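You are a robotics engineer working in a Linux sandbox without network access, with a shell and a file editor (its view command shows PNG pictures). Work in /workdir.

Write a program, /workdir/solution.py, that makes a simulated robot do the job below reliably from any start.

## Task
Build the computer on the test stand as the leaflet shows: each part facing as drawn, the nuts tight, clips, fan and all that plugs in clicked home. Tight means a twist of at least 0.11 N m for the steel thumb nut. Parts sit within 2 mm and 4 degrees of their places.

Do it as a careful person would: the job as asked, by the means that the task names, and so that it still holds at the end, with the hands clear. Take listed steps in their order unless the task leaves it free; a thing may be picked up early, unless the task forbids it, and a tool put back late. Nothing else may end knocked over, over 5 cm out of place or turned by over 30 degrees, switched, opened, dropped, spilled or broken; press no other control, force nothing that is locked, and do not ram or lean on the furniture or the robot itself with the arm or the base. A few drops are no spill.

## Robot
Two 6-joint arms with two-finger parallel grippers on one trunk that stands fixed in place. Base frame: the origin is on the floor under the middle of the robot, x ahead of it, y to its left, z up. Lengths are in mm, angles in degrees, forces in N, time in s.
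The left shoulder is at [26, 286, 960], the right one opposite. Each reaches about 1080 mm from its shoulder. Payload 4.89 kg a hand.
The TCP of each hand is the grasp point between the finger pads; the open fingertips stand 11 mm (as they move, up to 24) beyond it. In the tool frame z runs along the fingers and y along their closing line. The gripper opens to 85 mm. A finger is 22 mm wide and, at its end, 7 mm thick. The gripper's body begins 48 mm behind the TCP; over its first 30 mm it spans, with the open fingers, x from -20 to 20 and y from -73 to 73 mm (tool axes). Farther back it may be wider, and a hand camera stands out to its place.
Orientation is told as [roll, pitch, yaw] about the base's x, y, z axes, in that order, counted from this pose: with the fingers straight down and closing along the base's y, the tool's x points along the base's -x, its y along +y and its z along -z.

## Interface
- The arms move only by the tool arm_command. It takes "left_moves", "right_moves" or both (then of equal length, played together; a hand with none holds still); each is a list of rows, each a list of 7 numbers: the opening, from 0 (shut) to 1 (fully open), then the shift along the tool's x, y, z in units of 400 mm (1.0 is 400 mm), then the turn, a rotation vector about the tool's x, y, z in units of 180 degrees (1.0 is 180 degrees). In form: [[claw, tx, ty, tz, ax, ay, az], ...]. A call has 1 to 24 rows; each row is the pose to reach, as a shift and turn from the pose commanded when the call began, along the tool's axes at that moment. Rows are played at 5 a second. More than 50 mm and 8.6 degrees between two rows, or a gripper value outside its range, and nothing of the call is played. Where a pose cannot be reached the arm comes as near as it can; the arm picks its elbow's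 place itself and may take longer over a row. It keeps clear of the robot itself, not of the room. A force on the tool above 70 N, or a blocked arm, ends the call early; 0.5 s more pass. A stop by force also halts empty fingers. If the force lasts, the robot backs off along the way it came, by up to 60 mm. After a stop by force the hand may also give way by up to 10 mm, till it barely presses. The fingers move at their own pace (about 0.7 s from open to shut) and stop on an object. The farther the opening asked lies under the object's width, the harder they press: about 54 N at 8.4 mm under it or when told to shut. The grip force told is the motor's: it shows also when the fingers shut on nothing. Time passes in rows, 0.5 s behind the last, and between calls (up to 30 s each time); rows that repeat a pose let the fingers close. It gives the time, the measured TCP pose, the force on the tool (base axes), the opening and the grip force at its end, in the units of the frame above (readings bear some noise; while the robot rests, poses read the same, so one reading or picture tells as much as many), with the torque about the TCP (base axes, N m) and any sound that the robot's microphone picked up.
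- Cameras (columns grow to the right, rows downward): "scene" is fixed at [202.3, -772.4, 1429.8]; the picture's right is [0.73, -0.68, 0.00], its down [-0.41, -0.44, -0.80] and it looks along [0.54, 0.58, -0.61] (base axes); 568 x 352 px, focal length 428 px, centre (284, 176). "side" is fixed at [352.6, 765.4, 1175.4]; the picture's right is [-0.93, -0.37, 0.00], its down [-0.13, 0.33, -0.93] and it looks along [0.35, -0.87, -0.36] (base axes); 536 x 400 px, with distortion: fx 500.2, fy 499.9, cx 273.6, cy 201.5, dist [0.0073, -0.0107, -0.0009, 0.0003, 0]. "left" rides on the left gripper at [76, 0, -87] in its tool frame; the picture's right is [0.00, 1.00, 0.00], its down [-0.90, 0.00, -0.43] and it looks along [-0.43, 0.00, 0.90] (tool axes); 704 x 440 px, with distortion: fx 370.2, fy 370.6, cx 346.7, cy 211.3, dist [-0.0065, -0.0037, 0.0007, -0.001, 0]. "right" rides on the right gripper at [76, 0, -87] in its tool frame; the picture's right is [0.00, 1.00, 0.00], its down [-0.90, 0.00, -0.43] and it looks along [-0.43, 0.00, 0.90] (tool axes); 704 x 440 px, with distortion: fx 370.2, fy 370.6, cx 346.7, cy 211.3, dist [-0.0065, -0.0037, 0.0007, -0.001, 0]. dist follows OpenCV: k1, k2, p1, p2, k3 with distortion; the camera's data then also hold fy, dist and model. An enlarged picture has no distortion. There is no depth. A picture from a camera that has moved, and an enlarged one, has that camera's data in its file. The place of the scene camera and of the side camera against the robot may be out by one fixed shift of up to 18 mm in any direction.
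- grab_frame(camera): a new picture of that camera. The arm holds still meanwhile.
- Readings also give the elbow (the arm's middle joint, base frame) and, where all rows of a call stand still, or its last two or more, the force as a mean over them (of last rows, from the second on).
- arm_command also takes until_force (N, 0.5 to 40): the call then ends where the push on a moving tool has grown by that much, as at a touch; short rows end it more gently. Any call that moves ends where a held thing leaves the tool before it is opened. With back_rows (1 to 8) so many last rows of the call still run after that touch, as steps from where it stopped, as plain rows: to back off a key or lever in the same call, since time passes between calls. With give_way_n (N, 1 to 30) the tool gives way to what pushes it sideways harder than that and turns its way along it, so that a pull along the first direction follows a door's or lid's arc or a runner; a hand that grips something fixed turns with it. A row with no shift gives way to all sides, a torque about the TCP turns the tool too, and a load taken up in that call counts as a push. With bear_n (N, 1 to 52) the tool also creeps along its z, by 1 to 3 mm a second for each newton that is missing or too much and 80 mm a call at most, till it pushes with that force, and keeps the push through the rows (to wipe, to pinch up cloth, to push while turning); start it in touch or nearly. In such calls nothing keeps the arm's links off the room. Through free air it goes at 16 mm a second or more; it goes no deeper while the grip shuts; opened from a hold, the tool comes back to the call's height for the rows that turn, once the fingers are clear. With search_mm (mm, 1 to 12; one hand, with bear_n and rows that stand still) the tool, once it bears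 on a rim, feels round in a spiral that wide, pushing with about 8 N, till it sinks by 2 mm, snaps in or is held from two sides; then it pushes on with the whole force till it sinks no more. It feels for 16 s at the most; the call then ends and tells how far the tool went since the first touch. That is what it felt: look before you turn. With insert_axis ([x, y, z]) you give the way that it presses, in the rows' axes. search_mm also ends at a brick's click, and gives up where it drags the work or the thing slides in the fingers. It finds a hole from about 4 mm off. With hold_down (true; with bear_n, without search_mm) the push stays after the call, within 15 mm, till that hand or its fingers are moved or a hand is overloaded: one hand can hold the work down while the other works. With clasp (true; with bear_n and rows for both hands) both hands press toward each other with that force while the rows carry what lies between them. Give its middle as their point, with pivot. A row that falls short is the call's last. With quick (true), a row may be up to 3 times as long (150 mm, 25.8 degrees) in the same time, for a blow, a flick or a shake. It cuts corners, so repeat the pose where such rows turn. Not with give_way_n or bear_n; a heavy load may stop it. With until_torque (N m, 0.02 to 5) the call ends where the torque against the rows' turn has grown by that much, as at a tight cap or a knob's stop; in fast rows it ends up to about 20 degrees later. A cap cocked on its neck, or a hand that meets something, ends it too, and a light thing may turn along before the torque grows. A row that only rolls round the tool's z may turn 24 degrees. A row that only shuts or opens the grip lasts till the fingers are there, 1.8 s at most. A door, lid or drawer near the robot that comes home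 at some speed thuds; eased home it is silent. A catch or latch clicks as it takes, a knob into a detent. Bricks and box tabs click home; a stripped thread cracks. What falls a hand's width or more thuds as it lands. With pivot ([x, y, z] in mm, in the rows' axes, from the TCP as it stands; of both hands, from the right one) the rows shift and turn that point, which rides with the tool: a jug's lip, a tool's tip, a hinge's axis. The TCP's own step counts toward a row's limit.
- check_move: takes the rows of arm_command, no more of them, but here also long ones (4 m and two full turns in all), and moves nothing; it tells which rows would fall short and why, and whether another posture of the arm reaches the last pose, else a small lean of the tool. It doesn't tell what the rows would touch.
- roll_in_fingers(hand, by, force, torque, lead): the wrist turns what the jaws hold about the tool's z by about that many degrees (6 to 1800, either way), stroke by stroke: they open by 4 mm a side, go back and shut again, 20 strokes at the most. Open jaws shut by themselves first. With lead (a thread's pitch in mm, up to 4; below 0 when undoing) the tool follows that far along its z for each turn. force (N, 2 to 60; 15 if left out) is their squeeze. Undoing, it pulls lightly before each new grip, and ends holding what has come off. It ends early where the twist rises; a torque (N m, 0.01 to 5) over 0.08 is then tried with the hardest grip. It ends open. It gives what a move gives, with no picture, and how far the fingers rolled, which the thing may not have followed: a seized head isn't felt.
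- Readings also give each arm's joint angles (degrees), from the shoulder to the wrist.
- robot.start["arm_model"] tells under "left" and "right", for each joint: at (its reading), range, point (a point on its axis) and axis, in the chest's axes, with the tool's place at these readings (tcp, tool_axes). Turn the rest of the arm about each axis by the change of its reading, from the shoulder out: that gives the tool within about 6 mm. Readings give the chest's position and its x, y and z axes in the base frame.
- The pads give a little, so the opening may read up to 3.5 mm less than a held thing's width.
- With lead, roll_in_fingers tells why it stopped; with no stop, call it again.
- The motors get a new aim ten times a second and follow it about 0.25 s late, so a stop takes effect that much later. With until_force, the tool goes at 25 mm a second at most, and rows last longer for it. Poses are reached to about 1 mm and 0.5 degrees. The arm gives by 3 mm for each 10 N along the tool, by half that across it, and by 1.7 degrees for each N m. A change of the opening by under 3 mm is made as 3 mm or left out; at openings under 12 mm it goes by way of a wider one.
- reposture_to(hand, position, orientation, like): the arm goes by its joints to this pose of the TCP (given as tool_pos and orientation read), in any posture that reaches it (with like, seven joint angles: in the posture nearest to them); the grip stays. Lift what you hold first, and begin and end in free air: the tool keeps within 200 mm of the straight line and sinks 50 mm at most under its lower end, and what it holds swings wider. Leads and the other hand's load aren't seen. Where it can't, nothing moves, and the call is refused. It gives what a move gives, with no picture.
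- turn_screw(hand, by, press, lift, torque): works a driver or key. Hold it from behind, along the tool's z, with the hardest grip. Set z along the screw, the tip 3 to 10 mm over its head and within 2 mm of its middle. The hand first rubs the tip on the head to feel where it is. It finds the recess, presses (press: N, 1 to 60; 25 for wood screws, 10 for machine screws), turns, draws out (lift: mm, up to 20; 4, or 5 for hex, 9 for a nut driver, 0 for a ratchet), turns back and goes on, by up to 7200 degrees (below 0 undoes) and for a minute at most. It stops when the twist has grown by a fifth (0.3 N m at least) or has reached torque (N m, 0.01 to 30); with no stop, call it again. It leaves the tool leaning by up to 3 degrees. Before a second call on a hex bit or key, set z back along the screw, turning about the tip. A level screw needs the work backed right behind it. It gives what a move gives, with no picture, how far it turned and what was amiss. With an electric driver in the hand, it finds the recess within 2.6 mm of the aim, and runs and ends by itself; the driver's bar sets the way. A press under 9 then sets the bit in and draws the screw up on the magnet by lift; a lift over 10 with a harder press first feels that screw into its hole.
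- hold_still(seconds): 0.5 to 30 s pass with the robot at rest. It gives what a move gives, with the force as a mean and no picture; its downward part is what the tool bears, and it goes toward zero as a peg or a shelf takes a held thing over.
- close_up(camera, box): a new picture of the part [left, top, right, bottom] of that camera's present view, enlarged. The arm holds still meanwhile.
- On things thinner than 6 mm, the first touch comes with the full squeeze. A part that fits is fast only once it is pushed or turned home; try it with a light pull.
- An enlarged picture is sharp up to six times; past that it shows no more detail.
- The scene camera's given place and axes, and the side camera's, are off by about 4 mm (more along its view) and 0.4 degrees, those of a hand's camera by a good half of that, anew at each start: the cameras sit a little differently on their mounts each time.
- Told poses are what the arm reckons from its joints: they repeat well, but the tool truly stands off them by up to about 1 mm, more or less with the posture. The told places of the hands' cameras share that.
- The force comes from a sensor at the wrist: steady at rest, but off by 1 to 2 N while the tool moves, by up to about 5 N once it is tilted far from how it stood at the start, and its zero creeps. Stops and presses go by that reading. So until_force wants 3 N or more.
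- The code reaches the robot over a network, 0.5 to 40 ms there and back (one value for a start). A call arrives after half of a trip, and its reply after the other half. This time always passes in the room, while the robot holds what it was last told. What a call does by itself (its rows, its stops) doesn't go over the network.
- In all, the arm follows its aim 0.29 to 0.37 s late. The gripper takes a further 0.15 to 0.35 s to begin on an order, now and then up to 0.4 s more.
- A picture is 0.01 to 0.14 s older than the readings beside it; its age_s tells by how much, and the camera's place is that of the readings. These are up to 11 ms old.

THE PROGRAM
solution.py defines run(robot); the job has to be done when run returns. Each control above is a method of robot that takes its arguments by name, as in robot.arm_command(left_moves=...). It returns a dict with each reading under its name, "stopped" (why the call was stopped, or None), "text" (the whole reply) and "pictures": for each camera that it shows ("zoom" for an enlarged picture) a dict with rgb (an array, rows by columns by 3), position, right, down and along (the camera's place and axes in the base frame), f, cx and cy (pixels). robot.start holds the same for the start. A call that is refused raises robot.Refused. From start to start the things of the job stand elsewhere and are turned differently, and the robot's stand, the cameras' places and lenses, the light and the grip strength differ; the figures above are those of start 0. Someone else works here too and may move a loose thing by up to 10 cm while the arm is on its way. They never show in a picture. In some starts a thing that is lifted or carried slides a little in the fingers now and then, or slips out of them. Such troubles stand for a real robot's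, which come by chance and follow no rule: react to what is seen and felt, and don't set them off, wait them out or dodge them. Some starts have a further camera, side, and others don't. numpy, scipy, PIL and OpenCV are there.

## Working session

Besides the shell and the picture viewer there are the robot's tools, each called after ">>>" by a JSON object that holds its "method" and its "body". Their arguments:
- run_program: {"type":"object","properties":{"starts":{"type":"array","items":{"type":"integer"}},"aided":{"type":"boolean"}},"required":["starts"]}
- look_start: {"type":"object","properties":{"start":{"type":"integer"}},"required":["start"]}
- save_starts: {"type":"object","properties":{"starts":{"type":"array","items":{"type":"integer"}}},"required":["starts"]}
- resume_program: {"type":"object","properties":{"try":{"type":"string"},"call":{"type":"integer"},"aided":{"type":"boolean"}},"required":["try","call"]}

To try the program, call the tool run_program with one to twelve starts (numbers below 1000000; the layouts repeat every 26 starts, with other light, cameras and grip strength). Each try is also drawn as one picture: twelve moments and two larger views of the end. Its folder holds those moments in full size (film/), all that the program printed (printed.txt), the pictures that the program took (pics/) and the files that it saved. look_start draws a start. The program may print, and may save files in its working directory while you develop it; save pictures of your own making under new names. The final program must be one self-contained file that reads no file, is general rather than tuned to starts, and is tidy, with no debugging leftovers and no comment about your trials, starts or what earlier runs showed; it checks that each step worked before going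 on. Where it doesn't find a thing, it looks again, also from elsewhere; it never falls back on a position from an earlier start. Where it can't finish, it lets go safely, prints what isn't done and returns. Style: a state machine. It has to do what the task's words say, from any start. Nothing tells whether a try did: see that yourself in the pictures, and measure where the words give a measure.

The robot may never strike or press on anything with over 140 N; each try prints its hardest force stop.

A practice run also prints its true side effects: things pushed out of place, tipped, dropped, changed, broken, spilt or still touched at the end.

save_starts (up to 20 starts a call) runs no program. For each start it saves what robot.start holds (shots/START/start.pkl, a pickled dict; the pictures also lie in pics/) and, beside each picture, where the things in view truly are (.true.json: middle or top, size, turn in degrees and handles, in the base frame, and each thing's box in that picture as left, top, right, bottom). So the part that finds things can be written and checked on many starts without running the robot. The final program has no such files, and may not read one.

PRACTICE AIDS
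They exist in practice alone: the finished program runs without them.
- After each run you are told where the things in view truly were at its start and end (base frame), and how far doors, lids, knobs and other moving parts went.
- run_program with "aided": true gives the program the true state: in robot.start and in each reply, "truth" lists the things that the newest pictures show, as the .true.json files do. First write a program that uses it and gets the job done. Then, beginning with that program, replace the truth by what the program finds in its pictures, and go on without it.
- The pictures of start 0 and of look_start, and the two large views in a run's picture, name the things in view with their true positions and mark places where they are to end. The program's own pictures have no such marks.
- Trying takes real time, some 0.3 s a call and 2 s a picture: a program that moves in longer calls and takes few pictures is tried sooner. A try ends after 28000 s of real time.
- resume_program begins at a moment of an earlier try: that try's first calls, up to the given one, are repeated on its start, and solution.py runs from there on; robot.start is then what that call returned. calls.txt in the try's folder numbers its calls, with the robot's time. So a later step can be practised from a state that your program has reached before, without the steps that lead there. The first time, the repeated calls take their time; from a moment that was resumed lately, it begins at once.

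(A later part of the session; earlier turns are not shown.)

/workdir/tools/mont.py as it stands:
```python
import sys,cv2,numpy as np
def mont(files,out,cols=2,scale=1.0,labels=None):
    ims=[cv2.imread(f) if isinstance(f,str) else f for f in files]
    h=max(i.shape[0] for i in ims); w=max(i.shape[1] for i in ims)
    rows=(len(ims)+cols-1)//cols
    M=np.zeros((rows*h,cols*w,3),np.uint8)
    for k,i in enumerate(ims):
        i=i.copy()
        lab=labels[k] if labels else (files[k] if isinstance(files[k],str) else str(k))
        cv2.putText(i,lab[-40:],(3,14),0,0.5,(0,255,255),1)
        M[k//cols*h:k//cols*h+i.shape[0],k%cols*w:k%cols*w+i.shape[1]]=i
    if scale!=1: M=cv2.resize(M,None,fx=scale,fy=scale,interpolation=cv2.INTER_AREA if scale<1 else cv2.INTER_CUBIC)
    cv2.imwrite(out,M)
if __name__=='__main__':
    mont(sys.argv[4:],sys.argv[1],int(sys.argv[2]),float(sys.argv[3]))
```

```bash
cd /workdir; cat src/i_scene.py; cat exp/wrap.py; cat cfg.py
```

```text
# ----------------------------------------------------------------------------
# The scene: what is where.
# ----------------------------------------------------------------------------

# Boxes in the stand's frame: the benches, the wall, the leaflet's prop, and the neighbours' work on either side.
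KEEP_OUT = [((-2000, 2000), (-262, 600), (-740, 0)), ((-2000, 2000), (322, 600), (0, 1200)),
            ((-215, 205), (160, 330), (0, 55)), ((-215, 205), (215, 330), (0, 150)),
            ((-1200, -535), (-230, 330), (0, 55)), ((-1200, -600), (120, 330), (0, 280)),
            ((-1250, -690), (-190, 330), (0, 420)), ((575, 1200), (-330, 100), (0, 45))]
BENCH_AREA = ((-530, 580), (-275, 300))
FREE_BENCH = ((-452, 462), (-240, 280), (0, 0))
SPOT_YAWS = 12
USUAL_BENCH_HEIGHT = 740.0
SURE, POSSIBLE = 0.42, 0.2


class Thing:
    """A thing that was found; seat is its place once it is fitted."""

    def __init__(self, kind, placed, score=1.0):
        self.kind, self.pose, self.score = kind, placed, score
        self.seat, self.held, self.exact = None, False, False
        self.failed_grasps = []

    @property
    def centre(self):
        return apply(self.pose, self.kind.shape.centre)

    @property
    def body(self):
        return self.kind.shape, self.pose

    @property
    def loose(self):
        return bool(self.kind.grips) and self.seat is None and not self.held

    def boxes(self):
        return Boxes.at(self.kind.shape.hull, self.pose)


class Scene:
    """All that is known to be on the bench or in a hand, and the places at which a sighting proved false."""

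    def __init__(self, stand):
        self.stand, self.leaflet = Thing(STAND, stand), Thing(LEAFLET, stand @ LEAFLET_BY_STAND)
        self.things = [self.stand, self.leaflet]
        self.false_sightings = []

    @property
    def level(self):
        return self.stand.pose[2, 3]

    def local(self, points):
        return apply(inverse(self.stand.pose), points)

    def of_kind(self, kind):
        return [thing for thing in self.things if thing.kind is kind]

    def missing(self, kind, score=0.0):
        """How many of a kind are not known with at least that score."""
        return kind.count - sum(thing.score >= score for thing in self.of_kind(kind))

    def near(self, point, gap, but=None):
        """The things, not in a hand, that may come within a gap of a point."""
        return [thing for thing in self.things
                if thing is not but and not thing.held and length(thing.centre - point) < gap + thing.kind.shape.radius]

    def obstacles(self, but=()):
        return Boxes.joined([Boxes.at(KEEP_OUT, self.stand.pose)] + [t.boxes() for t in self.things if t not in but and not t.held])

    def occluders(self, kind, placed, but=None):
        return [thing.body for thing in self.near(apply(placed, kind.shape.centre), kind.shape.radius + 15, but)]

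    def plausible(self, kind, placed, but=None):
        """Whether a pose is on the bench or on something, and sunk neither into it nor into another thing."""
        centre = apply(placed, kind.shape.centre)
        x, y, _ = self.local(centre)
        lowest = apply(placed, kind.shape.vertices)[:, 2].min() - self.level
        if not (BENCH_AREA[0][0] < x < BENCH_AREA[0][1] and BENCH_AREA[1][0] < y < BENCH_AREA[1][1] and -5 < lowest < 85):
            return False
        near = self.near(centre, kind.shape.radius + 10, but)
        boxes = Boxes.at(kind.shape.hull, placed, 0)
        if lowest > 23 and all(thing is self.leaflet or boxes.gaps(thing.boxes(), 9)[0] >= 9 for thing in near):
            return False
        on_leaflet = apply(inverse(self.leaflet.pose), centre)
        if abs(on_leaflet[0]) < 205 and on_leaflet[2] < 1:
            return False
        points = apply(placed, kind.shape.inside[::1 + len(kind.shape.inside) // 150]) + 2.5 * EZ * bool(kind.grips)
        rivals = [thing for thing in near if kind in FIXTURES or thing.kind not in FIXTURES + [PEDESTAL]]
        return all(thing.kind.shape.holds(apply(inverse(thing.pose), points)).mean() < 0.15 for thing in rivals)

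    def loose_in(self, boxes, but=None):
        """The loose things that reach into boxes, the highest first."""
        return sorted((thing for thing in self.things if thing.loose and thing is not but and thing.boxes().gaps(boxes, 1)[0] < 0),
                      key=lambda thing: -thing.centre[2])

    def lying_on(self, thing):
        """The loose thing that would be lifted along with this one, if any."""
        def overlap(lifted, still):
            return -Boxes.at(lifted.kind.shape.hull, shifted(lifted.pose, EZ * vec(4, 9, 16)[:, None]), 0).gaps(still.boxes(), 1)[0]

        near = [other for other in self.near(thing.centre, thing.kind.shape.radius, thing) if other.loose]
        return next((other for other in near if overlap(thing, other) > max(1.5, overlap(other, thing) + 0.5)), None)

    def free_spots(self, thing, up, shoulders):
        """Poses on the bench, the rack and the block in which a thing can lie with a direction up, and their costs."""
        rest = thing.kind.shape.resting(up)
        radius = length(apply(rest, thing.kind.shape.vertices)[:, :2]).max()
        places, rooms = [], []
        for ground in [None] + [holder for holder in self.things if holder.kind in (RACK, BLOCK)]:
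            xs, ys, (_, top) = ground.kind.shape.spans[0] if ground else FREE_BENCH
            axes = [np.linspace(low + 0.8 * radius + 6, high - 0.8 * radius - 6, int((high - low) / 15)) for low, high in (xs, ys)]
            grid = apply((ground or self.stand).pose, list(itertools.product(*axes, [top])))
            around = [Boxes.at(KEEP_OUT[1:], self.stand.pose)] + [t.boxes() for t in self.things if t not in (thing, ground)]
            if ground and radius < 20:
                around.append(Boxes.at(ground.kind.shape.spans[1:], ground.pose))
            if not ground or 1.6 * radius + 12 < min(np.ptp(xs), np.ptp(ys)):
                places.append(grid)
                rooms.append(Boxes.at([((0, 0), (0, 0), (-top, 60))], pose(grid)).gaps(Boxes.joined(around), radius + 32) - radius)
        places, rooms = np.concatenate(places), np.concatenate(rooms)
        costs = 80 / np.maximum(rooms, 1) + length(places - self.stand.pose[:3, 3]) / 200 + 20 * (length((places - thing.centre)[:, :2]) < 50)
        costs += sum(np.maximum(length((places - shoulder)[:, :2]) - 860, 0) / 12 for shoulder in shoulders)
        best = np.argsort(costs)[:min(50, np.sum(rooms > 3))]
        return (pose(places[best, None], yaws(SPOT_YAWS)) @ rest).reshape(-1, 4, 4), np.repeat(costs[best], SPOT_YAWS)

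    def meeting_places(self):
        """Points at which two hands may meet, and their costs: low over the bench is best."""
        places = np.array(list(itertools.product((-400, -290, -190, 0, 190, 290, 400), (-330, -195, -70), (75, 125, 190))))
        return apply(self.stand.pose, places), places[:, 2] / 80 + 4 * (places[:, 1] < BENCH_AREA[1][0]) + (places[:, 0] == 0)

    def covered(self, point, view):
        """Whether a view shows a known part at a point."""
        parts = [thing.body for thing in self.near(point, 10) if thing.kind.grips]
        return trace(parts, view, view.project(point)[0][None])[1][0] >= 0

    def discover(self, sights, kinds, all_ups=False):
        """Look in the sights for the things of these kinds that are not known for sure."""
        views = [view for view, _, _ in sights]
        for kind, matches in candidates([kind for kind in kinds if self.missing(kind, SURE) > 0], sights, all_ups).items():
            wanted, apart = self.missing(kind, SURE), max(0.3 * kind.shape.radius, 9)
            known = [thing.centre for thing in self.of_kind(kind) if thing.score >= SURE and not thing.held]
            known += [place for false_kind, place in self.false_sightings if false_kind is kind]
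            found, tried = [thing for thing in self.of_kind(kind) if thing.score < SURE], []
            self.things = [thing for thing in self.things if thing not in found]
            matches.sort(key=lambda match: -match[0] * (0.4 if self.covered(match[1][:3, 3], match[2]) else 1))
            for _, start, view in matches:
                centre = apply(start, kind.shape.centre)
                sure = [thing.centre for thing in found if thing.score >= SURE]
                if len(sure) >= wanted or len(tried) >= 3 * wanted + 6:
                    break
                if any(length((centre - place)[:2]) < apart for place in known + sure):
                    continue
                if any(shift < 4 and turn < 15 for shift, turn in (distance(start, other) for other in tried)):
                    continue
                tried.append(start)
                chosen = [view] + best_views([v for v in views if v is not view], centre, 2 + 2 * (kind.cell > 2))
                score, placed = refine(kind, start, chosen, self.occluders(kind, start), 2.5 * kind.cell + 2)
                score *= 0.6 if kind.cell == 1 and self.covered(centre, view) else 1
                if score > POSSIBLE and self.plausible(kind, placed):
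                    found.append(Thing(kind, placed, score))
            for thing in sorted(found, key=lambda thing: -thing.score):
                if self.missing(kind) > 0 and self.plausible(kind, thing.pose):
                    self.things.append(thing)

    def relocate(self, thing, views):
        """Fit a loose thing exactly to close views.  Tells whether it is there."""
        kind, others = thing.kind, self.occluders(thing.kind, thing.pose, thing)

        def fitted(start, reach, thorough):
            score, placed = refine(kind, start, views, others, reach, thorough)
            return score * self.plausible(kind, placed, thing), placed

        best = fitted(thing.pose, 7, True)
        if best[0] < 0.55:
            ground = thing.centre * (1, 1, 0) + EZ * max(apply(thing.pose, kind.shape.vertices)[:, 2].min(), self.level)
            matches = candidates([kind], [(view, ground, 12 + 0.5 * kind.shape.radius) for view in views], True)[kind]
            tries = [fitted(start, 2.5 * kind.cell + 2, False) for _, start, _ in matches[:4]]
            for _, start in sorted(tries, key=lambda result: -result[0])[:2]:
                best = max(best, fitted(start, 2, True), key=lambda result: result[0])
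        if best[0] < POSSIBLE:
            return False
        thing.score, thing.exact = max(best[0], SURE), True
        thing.pose = clip_way_round(best[1], views) if kind is CLIP else best[1]
        return True

    def nearest_loose(self, thing):
        """The loose thing that lies nearest to a thing, if it is within a hand's width."""
        gaps = {other: other.boxes().gaps(thing.boxes(), 40)[0] for other in self.things if other.loose and other is not thing}
        return min((other for other in gaps if gaps[other] < 40), key=gaps.get, default=None)

    def find_pedestal(self, sights):
        """The processor's pedestal is under it if that lies high with nothing else to bear it; else it shows."""
        for processor in self.of_kind(PROCESSOR):
            under = pose(processor.centre * (1, 1, 0) + self.level * EZ, rot(EZ, heading(processor.pose[:3, 0])))
            if processor.pose[2, 3] > self.level + 8 and self.plausible(PEDESTAL, under, processor):
                self.things.append(Thing(PEDESTAL, under))
        self.discover(sights, [PEDESTAL])

    def fit_leaflet(self, views):
        start = self.stand.pose @ LEAFLET_BY_STAND
        prior = start, stiffness((15, 5, 0.3), (0.3, 0.2, 2), self.stand.pose)
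        self.leaflet.pose = fit_shape(LEAFLET.shape, start, views, 16, prior, budget=100, finest=2).pose


def find_stand(views):
    """The stand's pose in pictures from high above, or None."""
    sights = [(view, view.on_level(view.centre, USUAL_BENCH_HEIGHT), 420) for view in views]
    results = []
    for _, start, view in candidates([STAND], sights)[STAND][:5]:
        chosen = [view] + best_views([v for v in views if v is not view], start[:3, 3], 2)
        placed = fit_shape(STAND.shape, start, chosen, 16, (start, stiffness(30, (0.3, 0.3, 10))), budget=200, finest=3).pose
        results.append((judge(STAND, placed, chosen, ()), placed))
    score, placed = max(results, key=lambda result: result[0], default=(0, None))
    return placed if score > POSSIBLE else None


def bench_gain(views, stand=None):
    """The gains that make the commonest greyish colour, round the stand if that is known, the bench's grey."""
    places = [(x, y, 0) for x in range(-400, 400, 12) for y in range(-240, 110, 12) if x < -135 or y < -125]
    colours = []
    for view in views:
        pixels = np.mgrid[:view.width:9, :view.height:9].reshape(2, -1).T if stand is None else view.project(apply(stand, places))[0]
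        pixels = pixels[view.holds(pixels) & ~view.behind_fingers(pixels)].astype(int)
        colours.append(cv2.blur(view.rgb, (5, 5))[pixels[:, 1], pixels[:, 0]])
    colours = np.concatenate(colours).astype(float)
    colours = colours[::1 + len(colours) // 800]
    features = colour_features(colours) * (0.4, 1, 1)
    alike = length(features[:, None] - features) < 0.05
    greyish = length(features[:, 1:]) < 0.3
    return np.float32(BENCH / np.median(colours[alike[(alike.sum(1) * greyish).argmax()]], axis=0))
import pickle,time,re,sys,os,traceback,io,resource,builtins
import warnings; warnings.simplefilter('ignore')
np.set_printoptions(suppress=True,linewidth=200,precision=1)
class D: log=None; n=0; t=0; shots=0; job=None; truth=[]; out='.'; stop_step=99; stop_call=10**9; draw=True
KINDS={k.name:k for k in PARTS+FIXTURES+[STAND,PEDESTAL,LEAFLET]}
def L(*a): builtins.print(f'[{D.n}]',*a,file=D.log or sys.stdout,flush=True)
def print(*a): L('>>',*a)
def eul(T): return np.round(Rotation.from_matrix(T[:3,:3]).as_euler('xyz',degrees=True),1)
def show(T): return f'{np.round(T[:3,3],1)}{eul(T)}'
def loc(T): return show(inverse(D.job.scene.stand.pose)@T)
class Halt(BaseException): pass
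class Rec:
    def __init__(s,robot): s.r=robot; s.start=robot.start; s.Refused=robot.Refused; s.f=open('replies.pkl','wb')
    def __getattr__(s,name):
        f=getattr(s.r,name)
        def call(**k):
            try: rep=f(**k)
            except s.Refused as e: L('REFUSED',name,e); pickle.dump((-1,name,str(e)),s.f); raise
            D.n+=1; D.t=rep.get('t',D.t); D.truth=rep.get('truth',D.truth)
            r=dict(rep,pictures={c:dict(p,rgb=cv2.imencode('.png',p['rgb'],[16,1])[1]) for c,p in rep['pictures'].items()} if name=='close_up' else {})
            pickle.dump((D.n,name,r),s.f); s.f.flush()
            if rep.get('stopped') and not ('until_force' in k or 'until_torque' in k) or rep.get('stopped') and 'asked' not in rep['stopped']: L('STOP',rep['stopped'][:200])
            for l in rep['text'].splitlines():
                if not re.match(r't:|left_|right_|chest|stopped|truth|picture|zoom|(left|right) joints|[\d.]+ times',l): L('TXT',l[:160])
            if 'pictures' in rep and name!='close_up' and rep['pictures']: L('extra pictures',list(rep['pictures']))
            return rep
        return call
def overlay(view,bodies,gamma=0.75):
    im=(255*np.clip((view.rgb*view.gain)[:,:,::-1]/255.,0,1)**gamma).astype(np.uint8)
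    for k,(sh,T) in enumerate(bodies):
        s=EdgeSamples(sh,T,view,0.3,[b for j,b in enumerate(bodies) if j!=k],budget=1000)
        if not s.count: continue
        for p,g in zip(s.pixels,s.agreement(1.5)):
            x,y=int(round(p[0])),int(round(p[1]))
            if 0<=y<im.shape[0] and 0<=x<im.shape[1]: im[y,x]=(0,255,0) if g>0.25 else (0,0,255)
    return im
def shot(tag,views,bodies=()):
    if not D.draw: return
    os.makedirs(D.out+'/o',exist_ok=True); D.shots+=1
    cv2.imwrite(f'{D.out}/o/{D.n:04d}_{D.shots%100:02d}_{tag.replace(" ","_")}.jpg',np.hstack([cv2.resize(overlay(v,list(bodies)),(704,440)) for v in views]),[1,88])
def hook(cls,name,after=None,before=None):
    raw=cls.__dict__[name] if isinstance(cls,type) else cls[name]; static=isinstance(raw,staticmethod); f=raw.__func__ if static else raw
    def g(*a,**k):
        x=before(*a,**k) if before else None
        r=f(*a,**k)
        if after: after(r,x,*a,**k)
        return r
    if isinstance(cls,type): setattr(cls,name,staticmethod(g) if static else g)
    else: cls[name]=g
def wtxt(w): return 'NONE' if w is None else f"{w.arm.name[0]}{w.cost:.0f}/t{angle_between(w.tool[:3,2],-EZ):.0f}"+(f"/w{w.grasp.width:.0f} in part {show(inverse(w.grasp.hold))}" if w.grasp else '')
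def true_err(thing):
    c=[t for t in D.truth if thing.kind.name.split()[-1] in t['name'] and 'centre' in t]
    return np.round(min((thing.centre-t['centre'] for t in c),key=length),1) if c else ''
def a_reloc(r,x,sc,thing,views):
    L('  relocate',thing.kind.name,r,f'{thing.score:.2f}',loc(thing.pose),'moved',np.round(thing.centre-x,1),'err',true_err(thing)); shot('loc_'+thing.kind.name,views,[thing.body])
hook(Scene,'relocate',a_reloc,lambda sc,t,v:t.centre)
def a_disc(r,x,sc,sights,kinds,*a):
    L('  discovered',[(t.kind.name,round(float(t.score),2),np.round(sc.local(t.centre)).astype(int).tolist()) for t in sc.things if t not in x],'missing',[k.name for k in PARTS if sc.missing(k)])
    if len(sights)<4 and sights: shot('search',[s[0] for s in sights],[t.body for t in sc.things if t not in x])
hook(Scene,'discover',a_disc,lambda sc,*a:list(sc.things))
hook(Scene,'fit_leaflet',lambda r,x,sc,v:L('  stand',show(sc.stand.pose),'leaflet',loc(sc.leaflet.pose)))
hook(globals(),'calibrate',lambda r,x,arm,p,s,*a:L('  calib',arm.name,len(s),show(inverse(arm.told_mount)@arm.mount),'stand',show(r),'gain',np.round(arm.gain*100)))
def a_held(r,x,tool,grasp,views,others):
    L('  held',len(views),f'{r[0]:.2f}','change in tool',np.r_[(inverse(tool)@r[1])[:3,3]-grasp.hold[:3,3]],rot_vector(inverse(tool)@r[1]@inverse(grasp.hold))); shot('held_'+grasp.thing.kind.name,views,[(grasp.thing.kind.shape,r[1])]+list(others))
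hook(Crew,'_fit_held',a_held)
hook(Lookout,'register',lambda r,x,c,view,base,point,held=():L('  register',np.round(apply(r,point)-point,1),rot_vector(r)))
hook(Lookout,'observe',lambda r,x,c,arm,*a,**k:r or L('  NO VIEW',arm.name))
def b_bear(arm,goal,point,forces,most): L('  touch at',arm.pose[:3,3]-goal[:3,3],'F',arm.force); D.bear=goal
def a_bear(r,x,arm,goal,*a): L('  left',round(float(r),1),'F',arm.force); D.bear=None
hook(Crew,'_bear',a_bear,b_bear); D.bear=None
def a_play(r,x,arm,poses,openings=None,**k):
    if D.bear is not None: L('    at',arm.pose[:3,3]-D.bear[:3,3],rot_vector(arm.pose@inverse(D.bear)),'F',arm.force)
    if 'until_force' in k: L('  feel',k,bool(r),arm.pose[:3,3]-poses[-1][:3,3],'F',arm.force)
    if 'until_torque' in k: D.strokes=getattr(D,'strokes',0)+1
    if 'until_torque' in k and (r or k['until_torque']>.2): L('  stroke',D.strokes,k,bool(r),'short',round(float(distance(arm.pose,poses[-1])[1])),'op',arm.opening); D.strokes=0
hook(Arm,'play',a_play)
hook(Arm,'grips',lambda r,x,arm,w:r and w==15 or L('  grips',r,arm.opening,round(w,1)))
hook(Arm,'settle',lambda r,x,arm,g:L('  settle',arm.pose[:3,3]-g[:3,3],rot_vector(arm.pose@inverse(g))))
hook(Arm,'look',lambda r,x,arm,*a:setattr(D,'view',r))
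def a_seat(r,x,c,thing,base,arm=None): L('  seat error',np.round(r,1)); shot('seat_'+thing.kind.name,[D.view],[thing.body,base.body])
hook(Crew,'seat_error',a_seat)
def b_close(c,arm,tool,width):
    w=D.job.way; L('  pregrasp',np.round(tool[:3,3]-w.tool[:3,3],1),'open',round(arm.asked,1)); shot('pre_'+w.grasp.thing.kind.name,[D.view],[(w.grasp.thing.kind.shape,tool@w.grasp.hold)])
hook(Crew,'_close_in',None,b_close)
for _n in('way_to_seat','way_aside','way_over','way_to_press'): hook(Planner,_n,lambda r,x,*a,_n=_n:L('  '+_n,wtxt(r),f'{time.process_time()-x:.1f}s'),lambda *a:time.process_time())
hook(Planner,'strokes',lambda r,x,p,arm,nut:L('  strokes',arm.name,round(r[0],1),r[2],'tilt',round(float(angle_between(r[1][:3,2],-EZ)))))
class Pk(pickle.Pickler):
    def persistent_id(s,o):
        if isinstance(o,Kind): return 'K'+o.name
        if o is D.job.robot: return 'R'
        if isinstance(o,type) and o.__module__==Job.__module__: return 'C'+o.__name__
    def reducer_override(s,o):
        if type(o).__module__==Job.__module__ and not isinstance(o,type) and hasattr(o,'__dict__') and type(o).__name__!='function': return object.__new__,(type(o),),o.__dict__
        return NotImplemented
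def loader(f,robot):
    class U(pickle.Unpickler):
        def persistent_load(s,p): return robot if p=='R' else KINDS[p[1:]] if p[0]=='K' else globals()[p[1:]]
    return U(open(f,'rb')).load()
def b_state(name):
    def b(job):
        D.job=job; L(name.upper(),job.thing.kind.name if job.thing else '',f'step {job.step} t={D.t:.0f} cpu={time.process_time():.0f}',wtxt(job.way) if name in('insert','put_down') else '')
        if name in('choose','carry','tighten','locate') and D.out=='.':
            os.makedirs('ck',exist_ok=True); Pk(open(f'ck/{D.n:04d}_{name}.pkl','wb')).dump((job,name,D.n))
        if job.step>=D.stop_step or D.n>=D.stop_call: raise Halt()
    return b
for _s in State:
    if _s is not State.DONE: hook(Job,_s.name.lower(),None,b_state(_s.name.lower()))
def run(robot):
    D.log=open('log.txt','w'); t0=time.time(); cfg={}
    if os.path.exists('/workdir/cfg.py'): exec(open('/workdir/cfg.py').read(),cfg)
    D.stop_step=cfg.get('stop_step',99); robot=Rec(robot)
    try:
        if cfg.get('resume') and robot.start['t']>0:
            job,name,D.n=loader('/workdir/runs/'+cfg['resume'],robot); D.job=job; job.run(State[name.upper()])
        else:
            pickle.dump(robot.start,open('start.pkl','wb')); D.job=Job(robot); D.job.run()
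    except Halt: pass
    except Exception: L(traceback.format_exc()); builtins.print(traceback.format_exc()[-500:])
    builtins.print(f'step {D.job.step} calls {D.n} t {D.t:.0f} real {time.time()-t0:.0f} cpu {time.process_time():.0f} mem {resource.getrusage(0).ru_maxrss//1024}')
stop_step=99
```

```bash
cd /workdir; cat src/h_detect.py; cat tools/ck.py; cat tools/sum.sh tools/lg
```

```text
# ----------------------------------------------------------------------------
# Finding things: templates are tried on the view from above, and the best places are fitted.
# ----------------------------------------------------------------------------

EDGE_BINS = 8
UNSEEN = 0.45


class Template:
    """What a kind shows from above with one side up: patches of colour and edges, as probe points."""

    def __init__(self, kind, up):
        shape, size = kind.shape, 110
        self.rest = shape.resting(up)
        grain = shape.radius / 50
        above = View(np.zeros((size, size, 3), np.uint8), 5000 / grain, (54.5, 54.5), pose(EZ * 5000, np.diag([1, -1, -1])), 1.0)
        pixels = np.indices((size, size), float).reshape(2, -1).T
        depth, owner, colours, _ = trace([(shape, self.rest)], above, pixels)
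        points = above.position + above.rays(pixels) * np.where(owner == 0, depth, 5000)[:, None]
        broad, thin = [], []
        for colour in np.unique(colours[owner == 0], axis=0):
            mask = np.all(colours == colour, axis=1).reshape(size, size)
            cells = mask.sum() * (grain / kind.cell) ** 2
            patch = np.random.default_rng(0).permutation(points[mask.ravel()])[:int(np.clip(math.sqrt(cells), 4, 16))]
            if cells > 10:
                width = 2 * (ndimage.distance_transform_edt(mask).max() - 0.5) * grain
                (broad if width > 1.4 * kind.cell else thin).append((tuple(colour), patch, cells))
        telling = max(broad + thin, key=lambda patch: length(colour_features(patch[0])[1:]))
        mostly_broad = sum(cells for _, _, cells in broad) > 2.3 * sum(cells for _, _, cells in thin)
        self.patches = broad + [patch for patch in thin if patch is telling or not mostly_broad]
        edges = EdgeSamples(shape, self.rest, above, 0.1)
        chosen = np.searchsorted(np.cumsum(edges.clear) / edges.clear.sum(), (np.arange(32) + 0.5) / 32)
        self.edge_headings = np.degrees(np.arctan2(-edges.across[chosen, 1], edges.across[chosen, 0]))
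        self.probes = np.concatenate([patch for _, patch, _ in self.patches] + [edges.points[chosen]])
        self.sizes = np.array([len(patch) for _, patch, _ in self.patches] + [len(chosen)])
        self.radius = float(length(points[owner == 0, :2]).max())
        turns = kind.turns if abs(up[2]) > 0.5 else 1
        count = 1 if turns == ROUND else math.ceil(2 * math.pi * self.radius / turns / (1.6 * kind.cell))
        self.yaws = np.arange(count) * 360.0 / turns / count


@functools.lru_cache(maxsize=None)
def template_of(kind, up):
    return Template(kind, vec(*up))


class TopView:
    """A view laid on a level plane round a point, with maps of where each colour and each edge direction shows."""

    def __init__(self, view, middle, radius, rim, cell):
        self.view, self.cell, self.level = view, cell, middle[2]
        self.size = 2 * int((1.1 * (radius + rim) + 10) / cell) + 1
        self.corner = middle[:2] - cell * (self.size // 2)
        rows, columns = np.indices((self.size, self.size))
        self.places = self.corner + cell * np.stack([columns, rows], -1)
        pixels, depth = view.project(np.dstack([self.places, np.full(rows.shape, self.level)]))
        self.seen = view.holds(pixels, 1) & (depth > 20) & ~view.behind_fingers(pixels)
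        stride = int(np.clip(round(0.5 * cell * view.scale_at(middle)), 1, 4))
        self.features = view.sample(pixels, stride)
        self.edges = self._edge_maps(0.03 + 2 * view.grain(stride))
        self.any_edge = functools.reduce(np.maximum, self.edges) * self.seen
        self.wanted = self.seen & (length(self.places - middle[:2]) < radius)
        self._colours = {}

    def _widened(self, values):
        values = cv2.dilate(np.where(self.seen, values, UNSEEN).astype(np.float32), np.ones((3, 3)))
        return cv2.blur(values, (2, 2), anchor=(0, 0)) / 2 + cv2.blur(values, (2, 2), anchor=(1, 1)) / 2

    def _edge_maps(self, floor):
        gx, gy = (cv2.Sobel(self.features, cv2.CV_32F, *order, scale=0.25) for order in ((1, 0), (0, 1)))
        xx, xy, yy = dot(gx, gx)[..., 0], dot(gx, gy)[..., 0], dot(gy, gy)[..., 0]
        strength = (xx + yy) / (xx + yy + (2 * floor) ** 2)
        double = np.arctan2(2 * xy, xx - yy)
        return [self._widened(strength * np.maximum(np.cos(double - np.float32(2 * np.pi * k / EDGE_BINS)), 0))
                for k in range(EDGE_BINS)]

    def colour(self, colour):
        if colour not in self._colours:
            expected = expected_features(vec(*colour), EZ).astype(np.float32)
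            self._colours[colour] = self._widened(colour_match(self.features, expected))
        return self._colours[colour]

    def _seeds(self, template):
        """The cells round which all of a template's colours, and edges, show in about the right amounts."""
        window = (2 * int(template.radius / self.cell) + 1,) * 2
        amounts = [cv2.boxFilter(np.maximum(self.colour(colour) - UNSEEN, 0), -1, window, normalize=False) / (0.55 * cells)
                   for colour, _, cells in template.patches]
        shares = np.minimum(amounts + [cv2.blur(self.any_edge, window) / 0.25], 1)
        return self.places[(shares.prod(0) > 0.25) & self.wanted]

    def _values(self, template, seeds, probes, every=1):
        """For some of the probes, each yaw (or every second) and each seed, the value of the probe's map."""
        eye, angles = self.view.position, template.yaws[::every]
        points = template.probes[probes]
        grow = ((eye[2] - self.level) / (eye[2] - self.level - points[:, 2]))[:, None, None]
        starts = np.rint((eye[:2] + (seeds - eye[:2]) * grow - self.corner) / self.cell)
        offsets = points[:, None, :1] * direction(angles) + points[:, None, 1:2] * direction(angles + 90)
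        patch_layers = np.repeat(EDGE_BINS + np.arange(len(template.patches)), template.sizes[:-1])
        bins = np.rint((template.edge_headings[:, None] + angles) * EDGE_BINS / 180) % EDGE_BINS
        layers = np.vstack([np.tile(patch_layers[:, None], len(angles)), bins])[probes]
        steps = np.rint(offsets * grow / self.cell) @ (1, self.size, 0) + layers * self.size ** 2
        maps = np.array(self.edges + [self.colour(colour) for colour, _, _ in template.patches])
        return maps.take(steps.astype(np.intp)[:, :, None] + (starts @ (1, self.size)).astype(np.intp)[:, None], mode="clip")

    def matches(self, template, count):
        """The best places of a template, as (score, pose)."""
        seeds, probes = self._seeds(template), np.arange(len(template.probes))
        most = max(80, 6000 // len(template.yaws))
        if len(seeds) > most:
            pieces = np.array_split(seeds, math.ceil(len(seeds) / (4 * most)))
            rough = np.concatenate([self._values(template, piece, probes[::3], 2).sum(0).max(0) for piece in pieces])
            seeds = seeds[np.argsort(-rough)[:most]]
        if not len(seeds):
            return []
        means = np.array([part.mean(0) for part in np.split(self._values(template, seeds, probes), np.cumsum(template.sizes)[:-1])])
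        scores = (means[-1] * np.exp(np.average(np.log(0.05 + 0.95 * means[:-1]), 0, template.sizes[:-1]))).T
        best, found = scores.max(1), []
        while len(found) < count and best.max() > 0.15:
            k = best.argmax()
            found.append((best[k], pose((*seeds[k], self.level), rot(EZ, template.yaws[scores[k].argmax()])) @ template.rest))
            best[length(seeds - seeds[k]) < max(0.35 * template.radius, 10)] = 0
        return found


def candidates(kinds, sights, all_ups=False):
    """Template matches for each kind, the best first, as (score, pose, view).  Sights are (view, middle, radius)."""
    found = {kind: [] for kind in kinds}
    for view, middle, radius in sights:
        for cell in {kind.cell for kind in kinds}:
            alike = [kind for kind in kinds if kind.cell == cell]
            top = TopView(view, middle, radius, max(kind.shape.radius for kind in alike), cell)
            for kind in alike:
                for up in kind.ups + kind.other_ups * all_ups:
                    found[kind] += [(*match, view) for match in top.matches(template_of(kind, tuple(up)), 3 * kind.count)]
    return {kind: sorted(matches, key=lambda match: -match[0]) for kind, matches in found.items()}


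def best_views(views, point, count=3):
    """The views that show a point largest, and well inside the picture."""
    rated = []
    for view in views:
        pixel, depth = view.project(point)
        if depth > 20 and view.holds(pixel, 12) and not view.behind_fingers(pixel):
            rated.append((view.scale_at(point) * unit(view.position - point)[2] ** 2, view))
    return [view for _, view in sorted(rated, key=lambda item: -item[0])[:count]]


def judge(kind, placed, views, others):
    """How well a placed thing explains the views, from 0 to about 1."""
    edges = edge_quality(kind.shape, placed, views, others, budget=200, tolerance=0.5)[0]
    return kind.faint * edges * colour_quality(kind.shape, placed, views, others)


def spun(kind, placed, spin):
    """A pose turned about the thing's middle by a rotation given in its own frame."""
    return placed @ pose(kind.shape.centre - spin @ kind.shape.centre, spin)


def look_alikes(kind, placed):
    """The other ways round that have nearly the outline of a pose."""
    spins = [rot(axis, 180) for axis in (EX, EY, EZ)[:0 if kind is NUT else 1 if kind.turns > 1 else 3]]
    return [spun(kind, placed, spin) for spin in spins + [rot(EZ, 90), rot(EZ, -90)] * (kind is PROCESSOR)]


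def near_misses(kind, placed):
    """The poses that a fit may have just missed: levelled, and shifted by one fin."""
    level = spun(kind, placed, rot_between(kind.side_up(placed), placed[2, :3]))
    pitch = EX * 3.55 if kind is COOLER else EY * 4 if kind is STICK else None
    return [level] + ([] if pitch is None else [level @ pose(pitch), level @ pose(-pitch)])


def refine(kind, start, views, others, reach, thorough=False):
    """Fit a kind to views from a rough pose, trying the other ways round, too.  Gives (score, pose)."""
    lean, budget, finest = 12 if kind.grips else 0.3, 250 if thorough else 120, 0.6 if thorough else 1.0

    def rated(placed):
        usual = min(angle_between(placed[:3, :3] @ up, EZ) for up in kind.ups) < 50 or kind.turns == ROUND
        return judge(kind, placed, views, others) * (1.0 if usual else 0.8), placed

    def fitted(placed, within):
        prior = placed, stiffness((3 * within, 3 * within, 12 if kind.grips else 1), (lean, lean, 10))
        return rated(fit_shape(kind.shape, placed, views, within, prior, others, budget=budget, finest=finest).pose)

    def best_of(results):
        return max(results, key=lambda result: result[0])

    best = fitted(start, reach)
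    if best[0] > 0.08:
        rivals = sorted(map(rated, look_alikes(kind, best[1])), key=lambda result: -result[0])[:1 + thorough]
        best = best_of([best] + [fitted(placed, 2) for score, placed in rivals if score > 0.6 * best[0]])
        best = best_of([best] + [fitted(placed, 2.5) for placed in near_misses(kind, best[1]) * thorough])
    return best


def hole_contrasts(placed, views):
    """For a clip's two ends, how much darker the middle is than the rim; not a number for an end that does not show."""
    ring, contrasts = direction(np.arange(0, 360, 30)), []
    for height, outward in ((0, -EZ), (34, EZ)):
        view = min(views, key=lambda v: angle_between(placed[:3, :3] @ outward, v.position - placed[:3, 3]))
        middle, rim = (np.median(view.sample(view.project(apply(placed, ring * radius + EZ * height))[0])[:, 0]) for radius in (1.3, 4.3))
        shows = angle_between(placed[:3, :3] @ outward, view.position - placed[:3, 3]) < 72
        contrasts.append(rim - middle if shows else np.nan)
    return vec(*contrasts)


def clip_way_round(placed, views):
    """A clip's pose with its hole at the end that shows one."""
    lower, upper = np.nan_to_num(hole_contrasts(placed, views), nan=0.15)
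    return placed if lower >= upper else spun(CLIP, placed, rot(EX, 180))
"""loads the current sources + wrap; ck(run,call) gives the job at the last checkpoint <= call with a replaying robot"""
import glob,re,sys,os,pickle
W='/workdir/'
for f in sorted(glob.glob(W+'src/*.py'))+[W+'exp/wrap.py']: exec(compile(open(f).read(),f,'exec'))
sys.path.insert(0,W+'tools')
from mont import mont
print=builtins.print
def rundir(run): return W+'runs/'+run if '_' in str(run) else sorted(glob.glob(W+f'runs/*_start{run}'))[-1]
class Replay:
    class Refused(Exception): pass
    def __init__(s,d,n):
        s.R=[]; f=open(d+'/replies.pkl','rb')
        try:
            while 1:
                r=pickle.load(f)
                if r[0]>n or (r[0]<0 and s.R): s.R.append(r)
        except (EOFError,pickle.UnpicklingError): pass
        if os.path.exists(d+'/start.pkl'): s.start=pickle.load(open(d+'/start.pkl','rb'))
    def __getattr__(s,name):
        def call(**k):
            if not s.R or s.R[0][1]!=name: L('replay ends at',name); raise Halt()
            n,_,r=s.R.pop(0)
            if n<0: raise s.Refused(r)
            D.n=n; D.truth=r.get('truth',D.truth); D.t=r.get('t',D.t)
            return dict(r,pictures={c:dict(p,rgb=cv2.imdecode(p['rgb'],1)) for c,p in r['pictures'].items()})
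        return call
def ck(run,call=10**6,name=''):
    d=rundir(run); D.out='/tmp'; F=[f for f in sorted(glob.glob(d+f'/ck/*{name}.pkl')) if int(os.path.basename(f)[:4])<=call]
    if not F:
        D.job=Job(Replay(d,0)); D.n=0; return D.job,State.CALIBRATE
    F=sorted(F,key=os.path.getmtime); n=int(os.path.basename(F[-1])[:4]); job,name,D.n=loader(F[-1],Replay(d,n)); D.job=job
    return job,State[name.upper()]
def replay(run,call,until,name=''):
    job,st=ck(run,call,name); D.stop_call=until
    try: job.run(st)
    except Halt: pass
    return job
if sys.argv[0].endswith('ck.py'): replay(sys.argv[1],int(sys.argv[2]),int(sys.argv[3]))
#!/bin/bash
# sum.sh RUN : troubles of each try
for d in runs/$1_start*; do echo "== $d"; grep -E ">>|STOP|REFUSED|Error|TXT" $d/log.txt | grep -v -E "fitted|heard: .*snap" | cut -c1-${2:-110} | awk '{k=$0; sub(/^\[[0-9]+\] /,"",k); if(k==p){n++}else{if(n)print "   x" n+1; print; n=0}; p=k} END{if(n)print "   x" n+1}'; done
#!/bin/bash
awk -v a=$2 -v b=$3 '{n=substr($1,2)+0; if(n>=a&&n<=b)print}' /workdir/runs/$1/log.txt | grep -v "RECOVER\|CARRY\|  settle\|stops so far" | cut -c1-${4:-150}
```

```bash
cd /workdir; cat src/d_models.py
```

```text
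# ----------------------------------------------------------------------------
# The parts.  Each part's axes are the board's once it is fitted; its origin is the middle of what plugs in.
# Colours are given for a picture that is balanced so that the bench top is mid grey.
# ----------------------------------------------------------------------------

BENCH = (128, 128, 128)
BLACK = (58, 58, 58)
HOLE = (35, 35, 35)
WHITE = (205, 203, 200)
PLATE = (180, 181, 178)
STEEL = (155, 155, 155)
ALUMINIUM = (175, 180, 184)
BRASS = (155, 130, 75)
GOLD = (175, 142, 60)
YELLOW = (210, 180, 56)
ORANGE = (205, 118, 56)
COPPER = (160, 100, 68)
WOOD = (175, 140, 95)
WOOD_SHADE = (95, 68, 45)
BOARD_BLUE = (68, 88, 114)
CLIP_BLUE = (61, 105, 175)
SLOT_RED = (185, 68, 63)
SLOT_GREEN = (72, 144, 86)
SLOT_PURPLE = (117, 80, 160)
CARD_RED = (135, 65, 62)
CARD_GREEN = (55, 100, 65)
CARD_PURPLE = (95, 68, 128)
CARD_GOLD = (140, 115, 48)
MEMORY_GREEN = (48, 122, 78)
CHIP_GREEN = (52, 80, 64)
PAD_GREY = (110, 110, 112)
FINGER_GREY = (55, 55, 57)

BOARD_THICKNESS = 2.4
BOARD_HOLES = list(itertools.product((-103.0, 103.0), (-83.0, 83.0)))
PROCESSOR_AT = (-22, 48)
STUDS_AT = [(-68, 48), (24, 48)]
STICK_AT = (-40, -2)
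MEMORY_AT = [(52, 12), (73, 12)]
POWER_AT = (100, 5)
NETWORK_AT = (-50, -31)
GRAPHICS_AT = (-25, -56)
DIAGNOSTIC_AT = (-40, -84)
CELL_AT = (28, -83)
BEEPER_AT = (70, -78)


def square(size):
    return about(0, size)


def slab(centre, size, zs, colour):
    return box(about(centre[0], size[0]), about(centre[1], size[1]), zs, colour)


def decal(level):
    return level - 0.03, level + 0.03


def board_shape():
    solids = [box(square(226), square(186), (-BOARD_THICKNESS, 0), BOARD_BLUE),
              box((-113, -89), (-5, 60.1), (0, 27.2), ALUMINIUM),
              slab(PROCESSOR_AT, (45, 45), (0, 3), BLACK),
              extrude("z", decal(0), [(-58, 14), (-44.6, 14), (-58, 27.4)], YELLOW),
              slab(STICK_AT, (76, 18), (0, 1), BLACK),
              box((-86, -82.8), about(STICK_AT[1], 22.2), (0, 6.3), ORANGE),
              slab((25, -13), (22, 22), (0, 3), BLACK),
              cylinder("z", (0, 6.6), BEEPER_AT, 13.2, WHITE),
              cylinder("z", decal(6.6), BEEPER_AT, 5.6, (90, 90, 90))]
    for hole in BOARD_HOLES:
        solids += [cylinder("z", decal(0), hole, 12.1, WHITE), cylinder("z", decal(0.03), hole, 5.1, HOLE)]
    for centre in STUDS_AT:
        solids += [cylinder("z", (0, 12.1), centre, 10.1, BRASS, sides=6),
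                   cylinder("z", (12.1, 26.4), centre, 5.1, STEEL),
                   cylinder("z", (26.4, 27.9), centre, 5.1, STEEL, 2.5)]
    solids += socket(PROCESSOR_AT, (38.3, 38.3), (45.2, 45.2), (3, 6.5), (1.2, 1.4), WHITE, (10.4, 10.4))
    solids += socket(STICK_AT, (81, 23), (86, 28), (0, 5.4), (1, 1.1), BLACK, (7.4, 7.4))
    solids += socket(POWER_AT, (7.8, 50.8), (13.7, 56.7), (0, 6.5), (1.0, 1.0), WHITE)
    solids.append(slab(POWER_AT, (7.8, 50.8), (0, 0.6), BLACK))
    for centre in MEMORY_AT:
        solids += socket(centre, (2.6, 134), (8.5, 142), (0, 6.4), (1, 1), BLACK)
        solids += [wall("x", about(centre[0], 8.5), centre[1] + sign * 67.0, centre[1] + sign * 71, (6.4, 16.1),
                        (2.0, 2.0), colour) for sign, colour in ((-1, WHITE), (1, BLACK))]
    for centre, length, colour in ((NETWORK_AT, 26.7, SLOT_GREEN), (GRAPHICS_AT, 80.7, SLOT_RED),
                                   (DIAGNOSTIC_AT, 40.7, SLOT_PURPLE), (CELL_AT, 10.7, YELLOW)):
        solids += socket(centre, (length, 2.6), (length + 5.8, 8.6), (0, 6.45), (1, 1), colour)
    solids += [slab((25 + k * 3.4, -13), (1.7, 22), (3, 17.2), BLACK) for k in range(-3, 4)]
    solids += [cylinder("z", (0, 8.5), (12 * k - 66, 86), 6.5, STEEL, sides=16) for k in range(8)]
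    solids += [slab((-80, y), (8, 8), (0, 5.1), BLACK) for y in (18, 30, 66)]
    return Shape(solids)


def stand_shape():
    """The test stand; its origin lies on the bench under the middle of the four studs."""
    solids = [box(square(249.6), (-104.7, 104.2), (4.8, 6), PLATE), box((-122, -118), (-14, 69), (6, 52), ORANGE)]
    for hole in BOARD_HOLES:
        solids += [cylinder("z", (6, 18), hole, 10, BRASS, sides=6), cylinder("z", (18, 26.6), hole, 4.05, STEEL),
                   cylinder("z", (26.6, 28.1), hole, 4.05, STEEL, 2)]
    return Shape(solids)


def nut_shape():
    return Shape([cylinder("z", (0, 10), (0, 0), 16.1, STEEL), cylinder("z", (-0.03, 10.03), (0, 0), 4.4, HOLE, sides=16)])


def processor_shape():
    return Shape([box(square(37.5), square(37.5), (0, 1.3), CHIP_GREEN),
                  box(square(33.1), square(33.1), (1.3, 4.6), WHITE),
                  extrude("z", decal(4.6), [(-15.9, -15.9), (-3, -15.9), (-15.9, -3)], YELLOW)])


def stick_shape():
    return Shape([box((-40, -32), square(22.1), (0, 9.7), ORANGE), box((-32, 40), square(22.1), (0, 6.9), BLACK)]
                 + [box((-32, 40), about(4 * k - 10, 2.15), (6.9, 9.7), BLACK) for k in range(6)])


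def cooler_shape():
    solids = [box(square(29.8), square(29.8), (0, 3), COPPER), box(square(58.1), square(58.1), (3, 6.7), ALUMINIUM)]
    solids += [box(about(3.55 * k, 1.3), square(58.1), (6.7, 32.1), ALUMINIUM) for k in range(-8, 9)]
    for sign in (-1, 1):
        solids += [box((sign * 29, sign * 54.1), square(16.15), (3, 6.1), ALUMINIUM),
                   slab((sign * 46, 0), (5.95, 5.95), (2.97, 6.13), (90, 90, 90))]
    return Shape(solids + socket((0, 0), (50.9, 50.9), (58, 58), (32.1, 36.1), (1.5, 1.5), BLACK, (10.5, 10.5)))


def clip_shape():
    return Shape([cylinder("z", (0, 33), (0, 0), 13, CLIP_BLUE), cylinder("z", (33, 34), (0, 0), 13, CLIP_BLUE, 11),
                  cylinder("z", decal(0), (0, 0), 5.8, (14, 38, 76), sides=16)])


def fan_shape():
    return Shape([box(square(50.1), square(50.1), (0, 15), BLACK),
                  cylinder("z", (-0.03, 15.03), (0, 0), 46, (85, 85, 82)),
                  cylinder("z", decal(15.03), (0, 0), 19, WHITE)])


def memory_shape():
    return Shape([box(square(1.9), square(133.4), (0, 5.9), GOLD),
                  box(square(6.35), (-54, 66.7), (5.9, 31), MEMORY_GREEN),
                  box(square(6.35), (-66.7, -54), (5.9, 31), WHITE)])


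def power_shape():
    return Shape([box(square(6.7), square(50.1), (0, 6.1), WHITE), box(square(10.6), square(52.2), (6.1, 14.1), WHITE),
                  box((-3.1, -1.1), square(52.1), (14.1, 38), CARD_GOLD),
                  box(decal(-3.1), square(44.4), (17.7, 34.1), WHITE)]
                 + [cylinder("z", (14.1, 35), (2, y), 5.9, COPPER if y < 0 else BLACK, sides=16)
                    for y in (-20, -12, 4, 12, 20)])


def card_solids(plug, length, height, colour):
    """What the cards share: plug, board, the black strip over the plug and the bracket."""
    return [box(square(plug), square(2), (0, 5.7), GOLD),
            box(square(length), square(2), (5.7, height - 0.2), colour),
            box(square(length - 8), square(6.3), (5.7, 9.3), BLACK),
            box((-length / 2 - 1.6, -length / 2), (-9.1, 3.1), (6.1, height), ALUMINIUM)]


def network_shape():
    return Shape(card_solids(26, 70.3, 43.7, CARD_GREEN) + [box((-35.1, -15), (-8.1, -1), (17.5, 33.4), STEEL),
                                                            box((0, 14), (-2.6, -1), (19.8, 33.2), BLACK)])


def graphics_shape():
    return Shape(card_solids(80.3, 120.3, 57.6, CARD_RED) + [box((-55.2, 56), (-5.1, -1), (8, 53.2), SLOT_RED),
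                                                             box((-13, 29), (-12, -5.1), (9.6, 51.6), BLACK)])


def diagnostic_shape():
    return Shape(card_solids(40.2, 70.3, 39.7, CARD_PURPLE) + [box((0, 26.1), (-5, -1), (17.7, 35.4), BLACK)])


def cell_shape():
    return Shape([box(square(10), square(2), (0, 5.7), GOLD), box(square(14.1), square(6.1), (5.7, 10.3), WHITE),
                  cylinder("y", square(4.4), (0, 19.7), 20.8, YELLOW, sides=32)])


def beeper_shape():
    return Shape([cylinder("z", (0, 1), (0, 0), 2.7, GOLD, 5, sides=16), cylinder("z", (1, 6.1), (0, 0), 5, GOLD, sides=16),
                  cylinder("z", (6.1, 17.4), (0, 0), 12.5, BLACK)])


def rack_shape():
    slots = (((-43, 89), (81, 3)), ((-43, 39), (27, 3)), ((-43, -9), (41, 3)), ((76, -84), (8, 51)))
    return Shape([box(square(230), square(240), (0, 13.5), WOOD)]
                 + [slab(centre, size, decal(13.5), WOOD_SHADE) for centre, size in slots])


def block_shape():
    return Shape([box(square(185), square(92), (0, 12), WOOD)]
                 + [slab((x, 23), (size, size), decal(12), WOOD_SHADE) for x, size in ((-70, 14), (-25, 14), (20, 6))])


def rest_shape():
    return Shape([slab((x, 0), (18, 160), (0, 14), WOOD) for x in (-73, 73)] + [slab((0, 0), (128, 20), (0, 14), WOOD)])


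def pedestal_shape():
    return Shape([box(square(46), square(46), (0, 4), WOOD), box(square(28), square(28), (4, 12.5), BLACK)])


def leaflet_shape():
    """The leaflet on its backing; its origin is the middle of its lower edge."""
    return Shape([box(square(420), (0, 300), (-4, 0), WHITE)])


def fingertip_reach(opening):
    """How far the fingertips stand beyond the TCP."""
    return np.sqrt(57.5 ** 2 - (opening / 2 - 5.7) ** 2) - 33.2


def pad_shape(opening):
    """The two finger pads, in the tool's frame."""
    tip, half, radius, length = fingertip_reach(opening), 10.95, 4.75, 37.35
    arc = [(half - radius + radius * math.cos(a), tip - radius + radius * math.sin(a))
           for a in np.radians(np.linspace(0, 90, 7))]
    outline = [(half, tip - length)] + arc + [(-x, z) for x, z in arc[::-1]] + [(-half, tip - length)]
    face, rubber = opening / 2, 1.53
    solids = []
    for sign in (-1, 1):
        solids += [extrude("y", (sign * face, sign * (face + rubber)), outline, FINGER_GREY, True),
                   extrude("y", (sign * (face + rubber), sign * (face + 6.6)), outline, PAD_GREY, True)]
    return Shape(solids)


def finger_shape(opening):
    """The fingers behind the pads, as far as they stand in the own camera's way."""
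    tip, face = fingertip_reach(opening), opening / 2
    profile = [(6.6, -38), (6.6, -6.2), (11.6, -6.2), (13.9, -11.2), (13.9, -38)]
    knuckle = [(2, -56), (1.2, -37.5), (15, -37.5), (47 - 0.14 * opening, -48), (47 - 0.14 * opening, -56)]
    return Shape([extrude("x", square(width), [(sign * (face + y), tip + z) for y, z in outline], FINGER_GREY)
                  for sign in (-1, 1) for width, outline in ((14.4, profile), (27, knuckle))])
```

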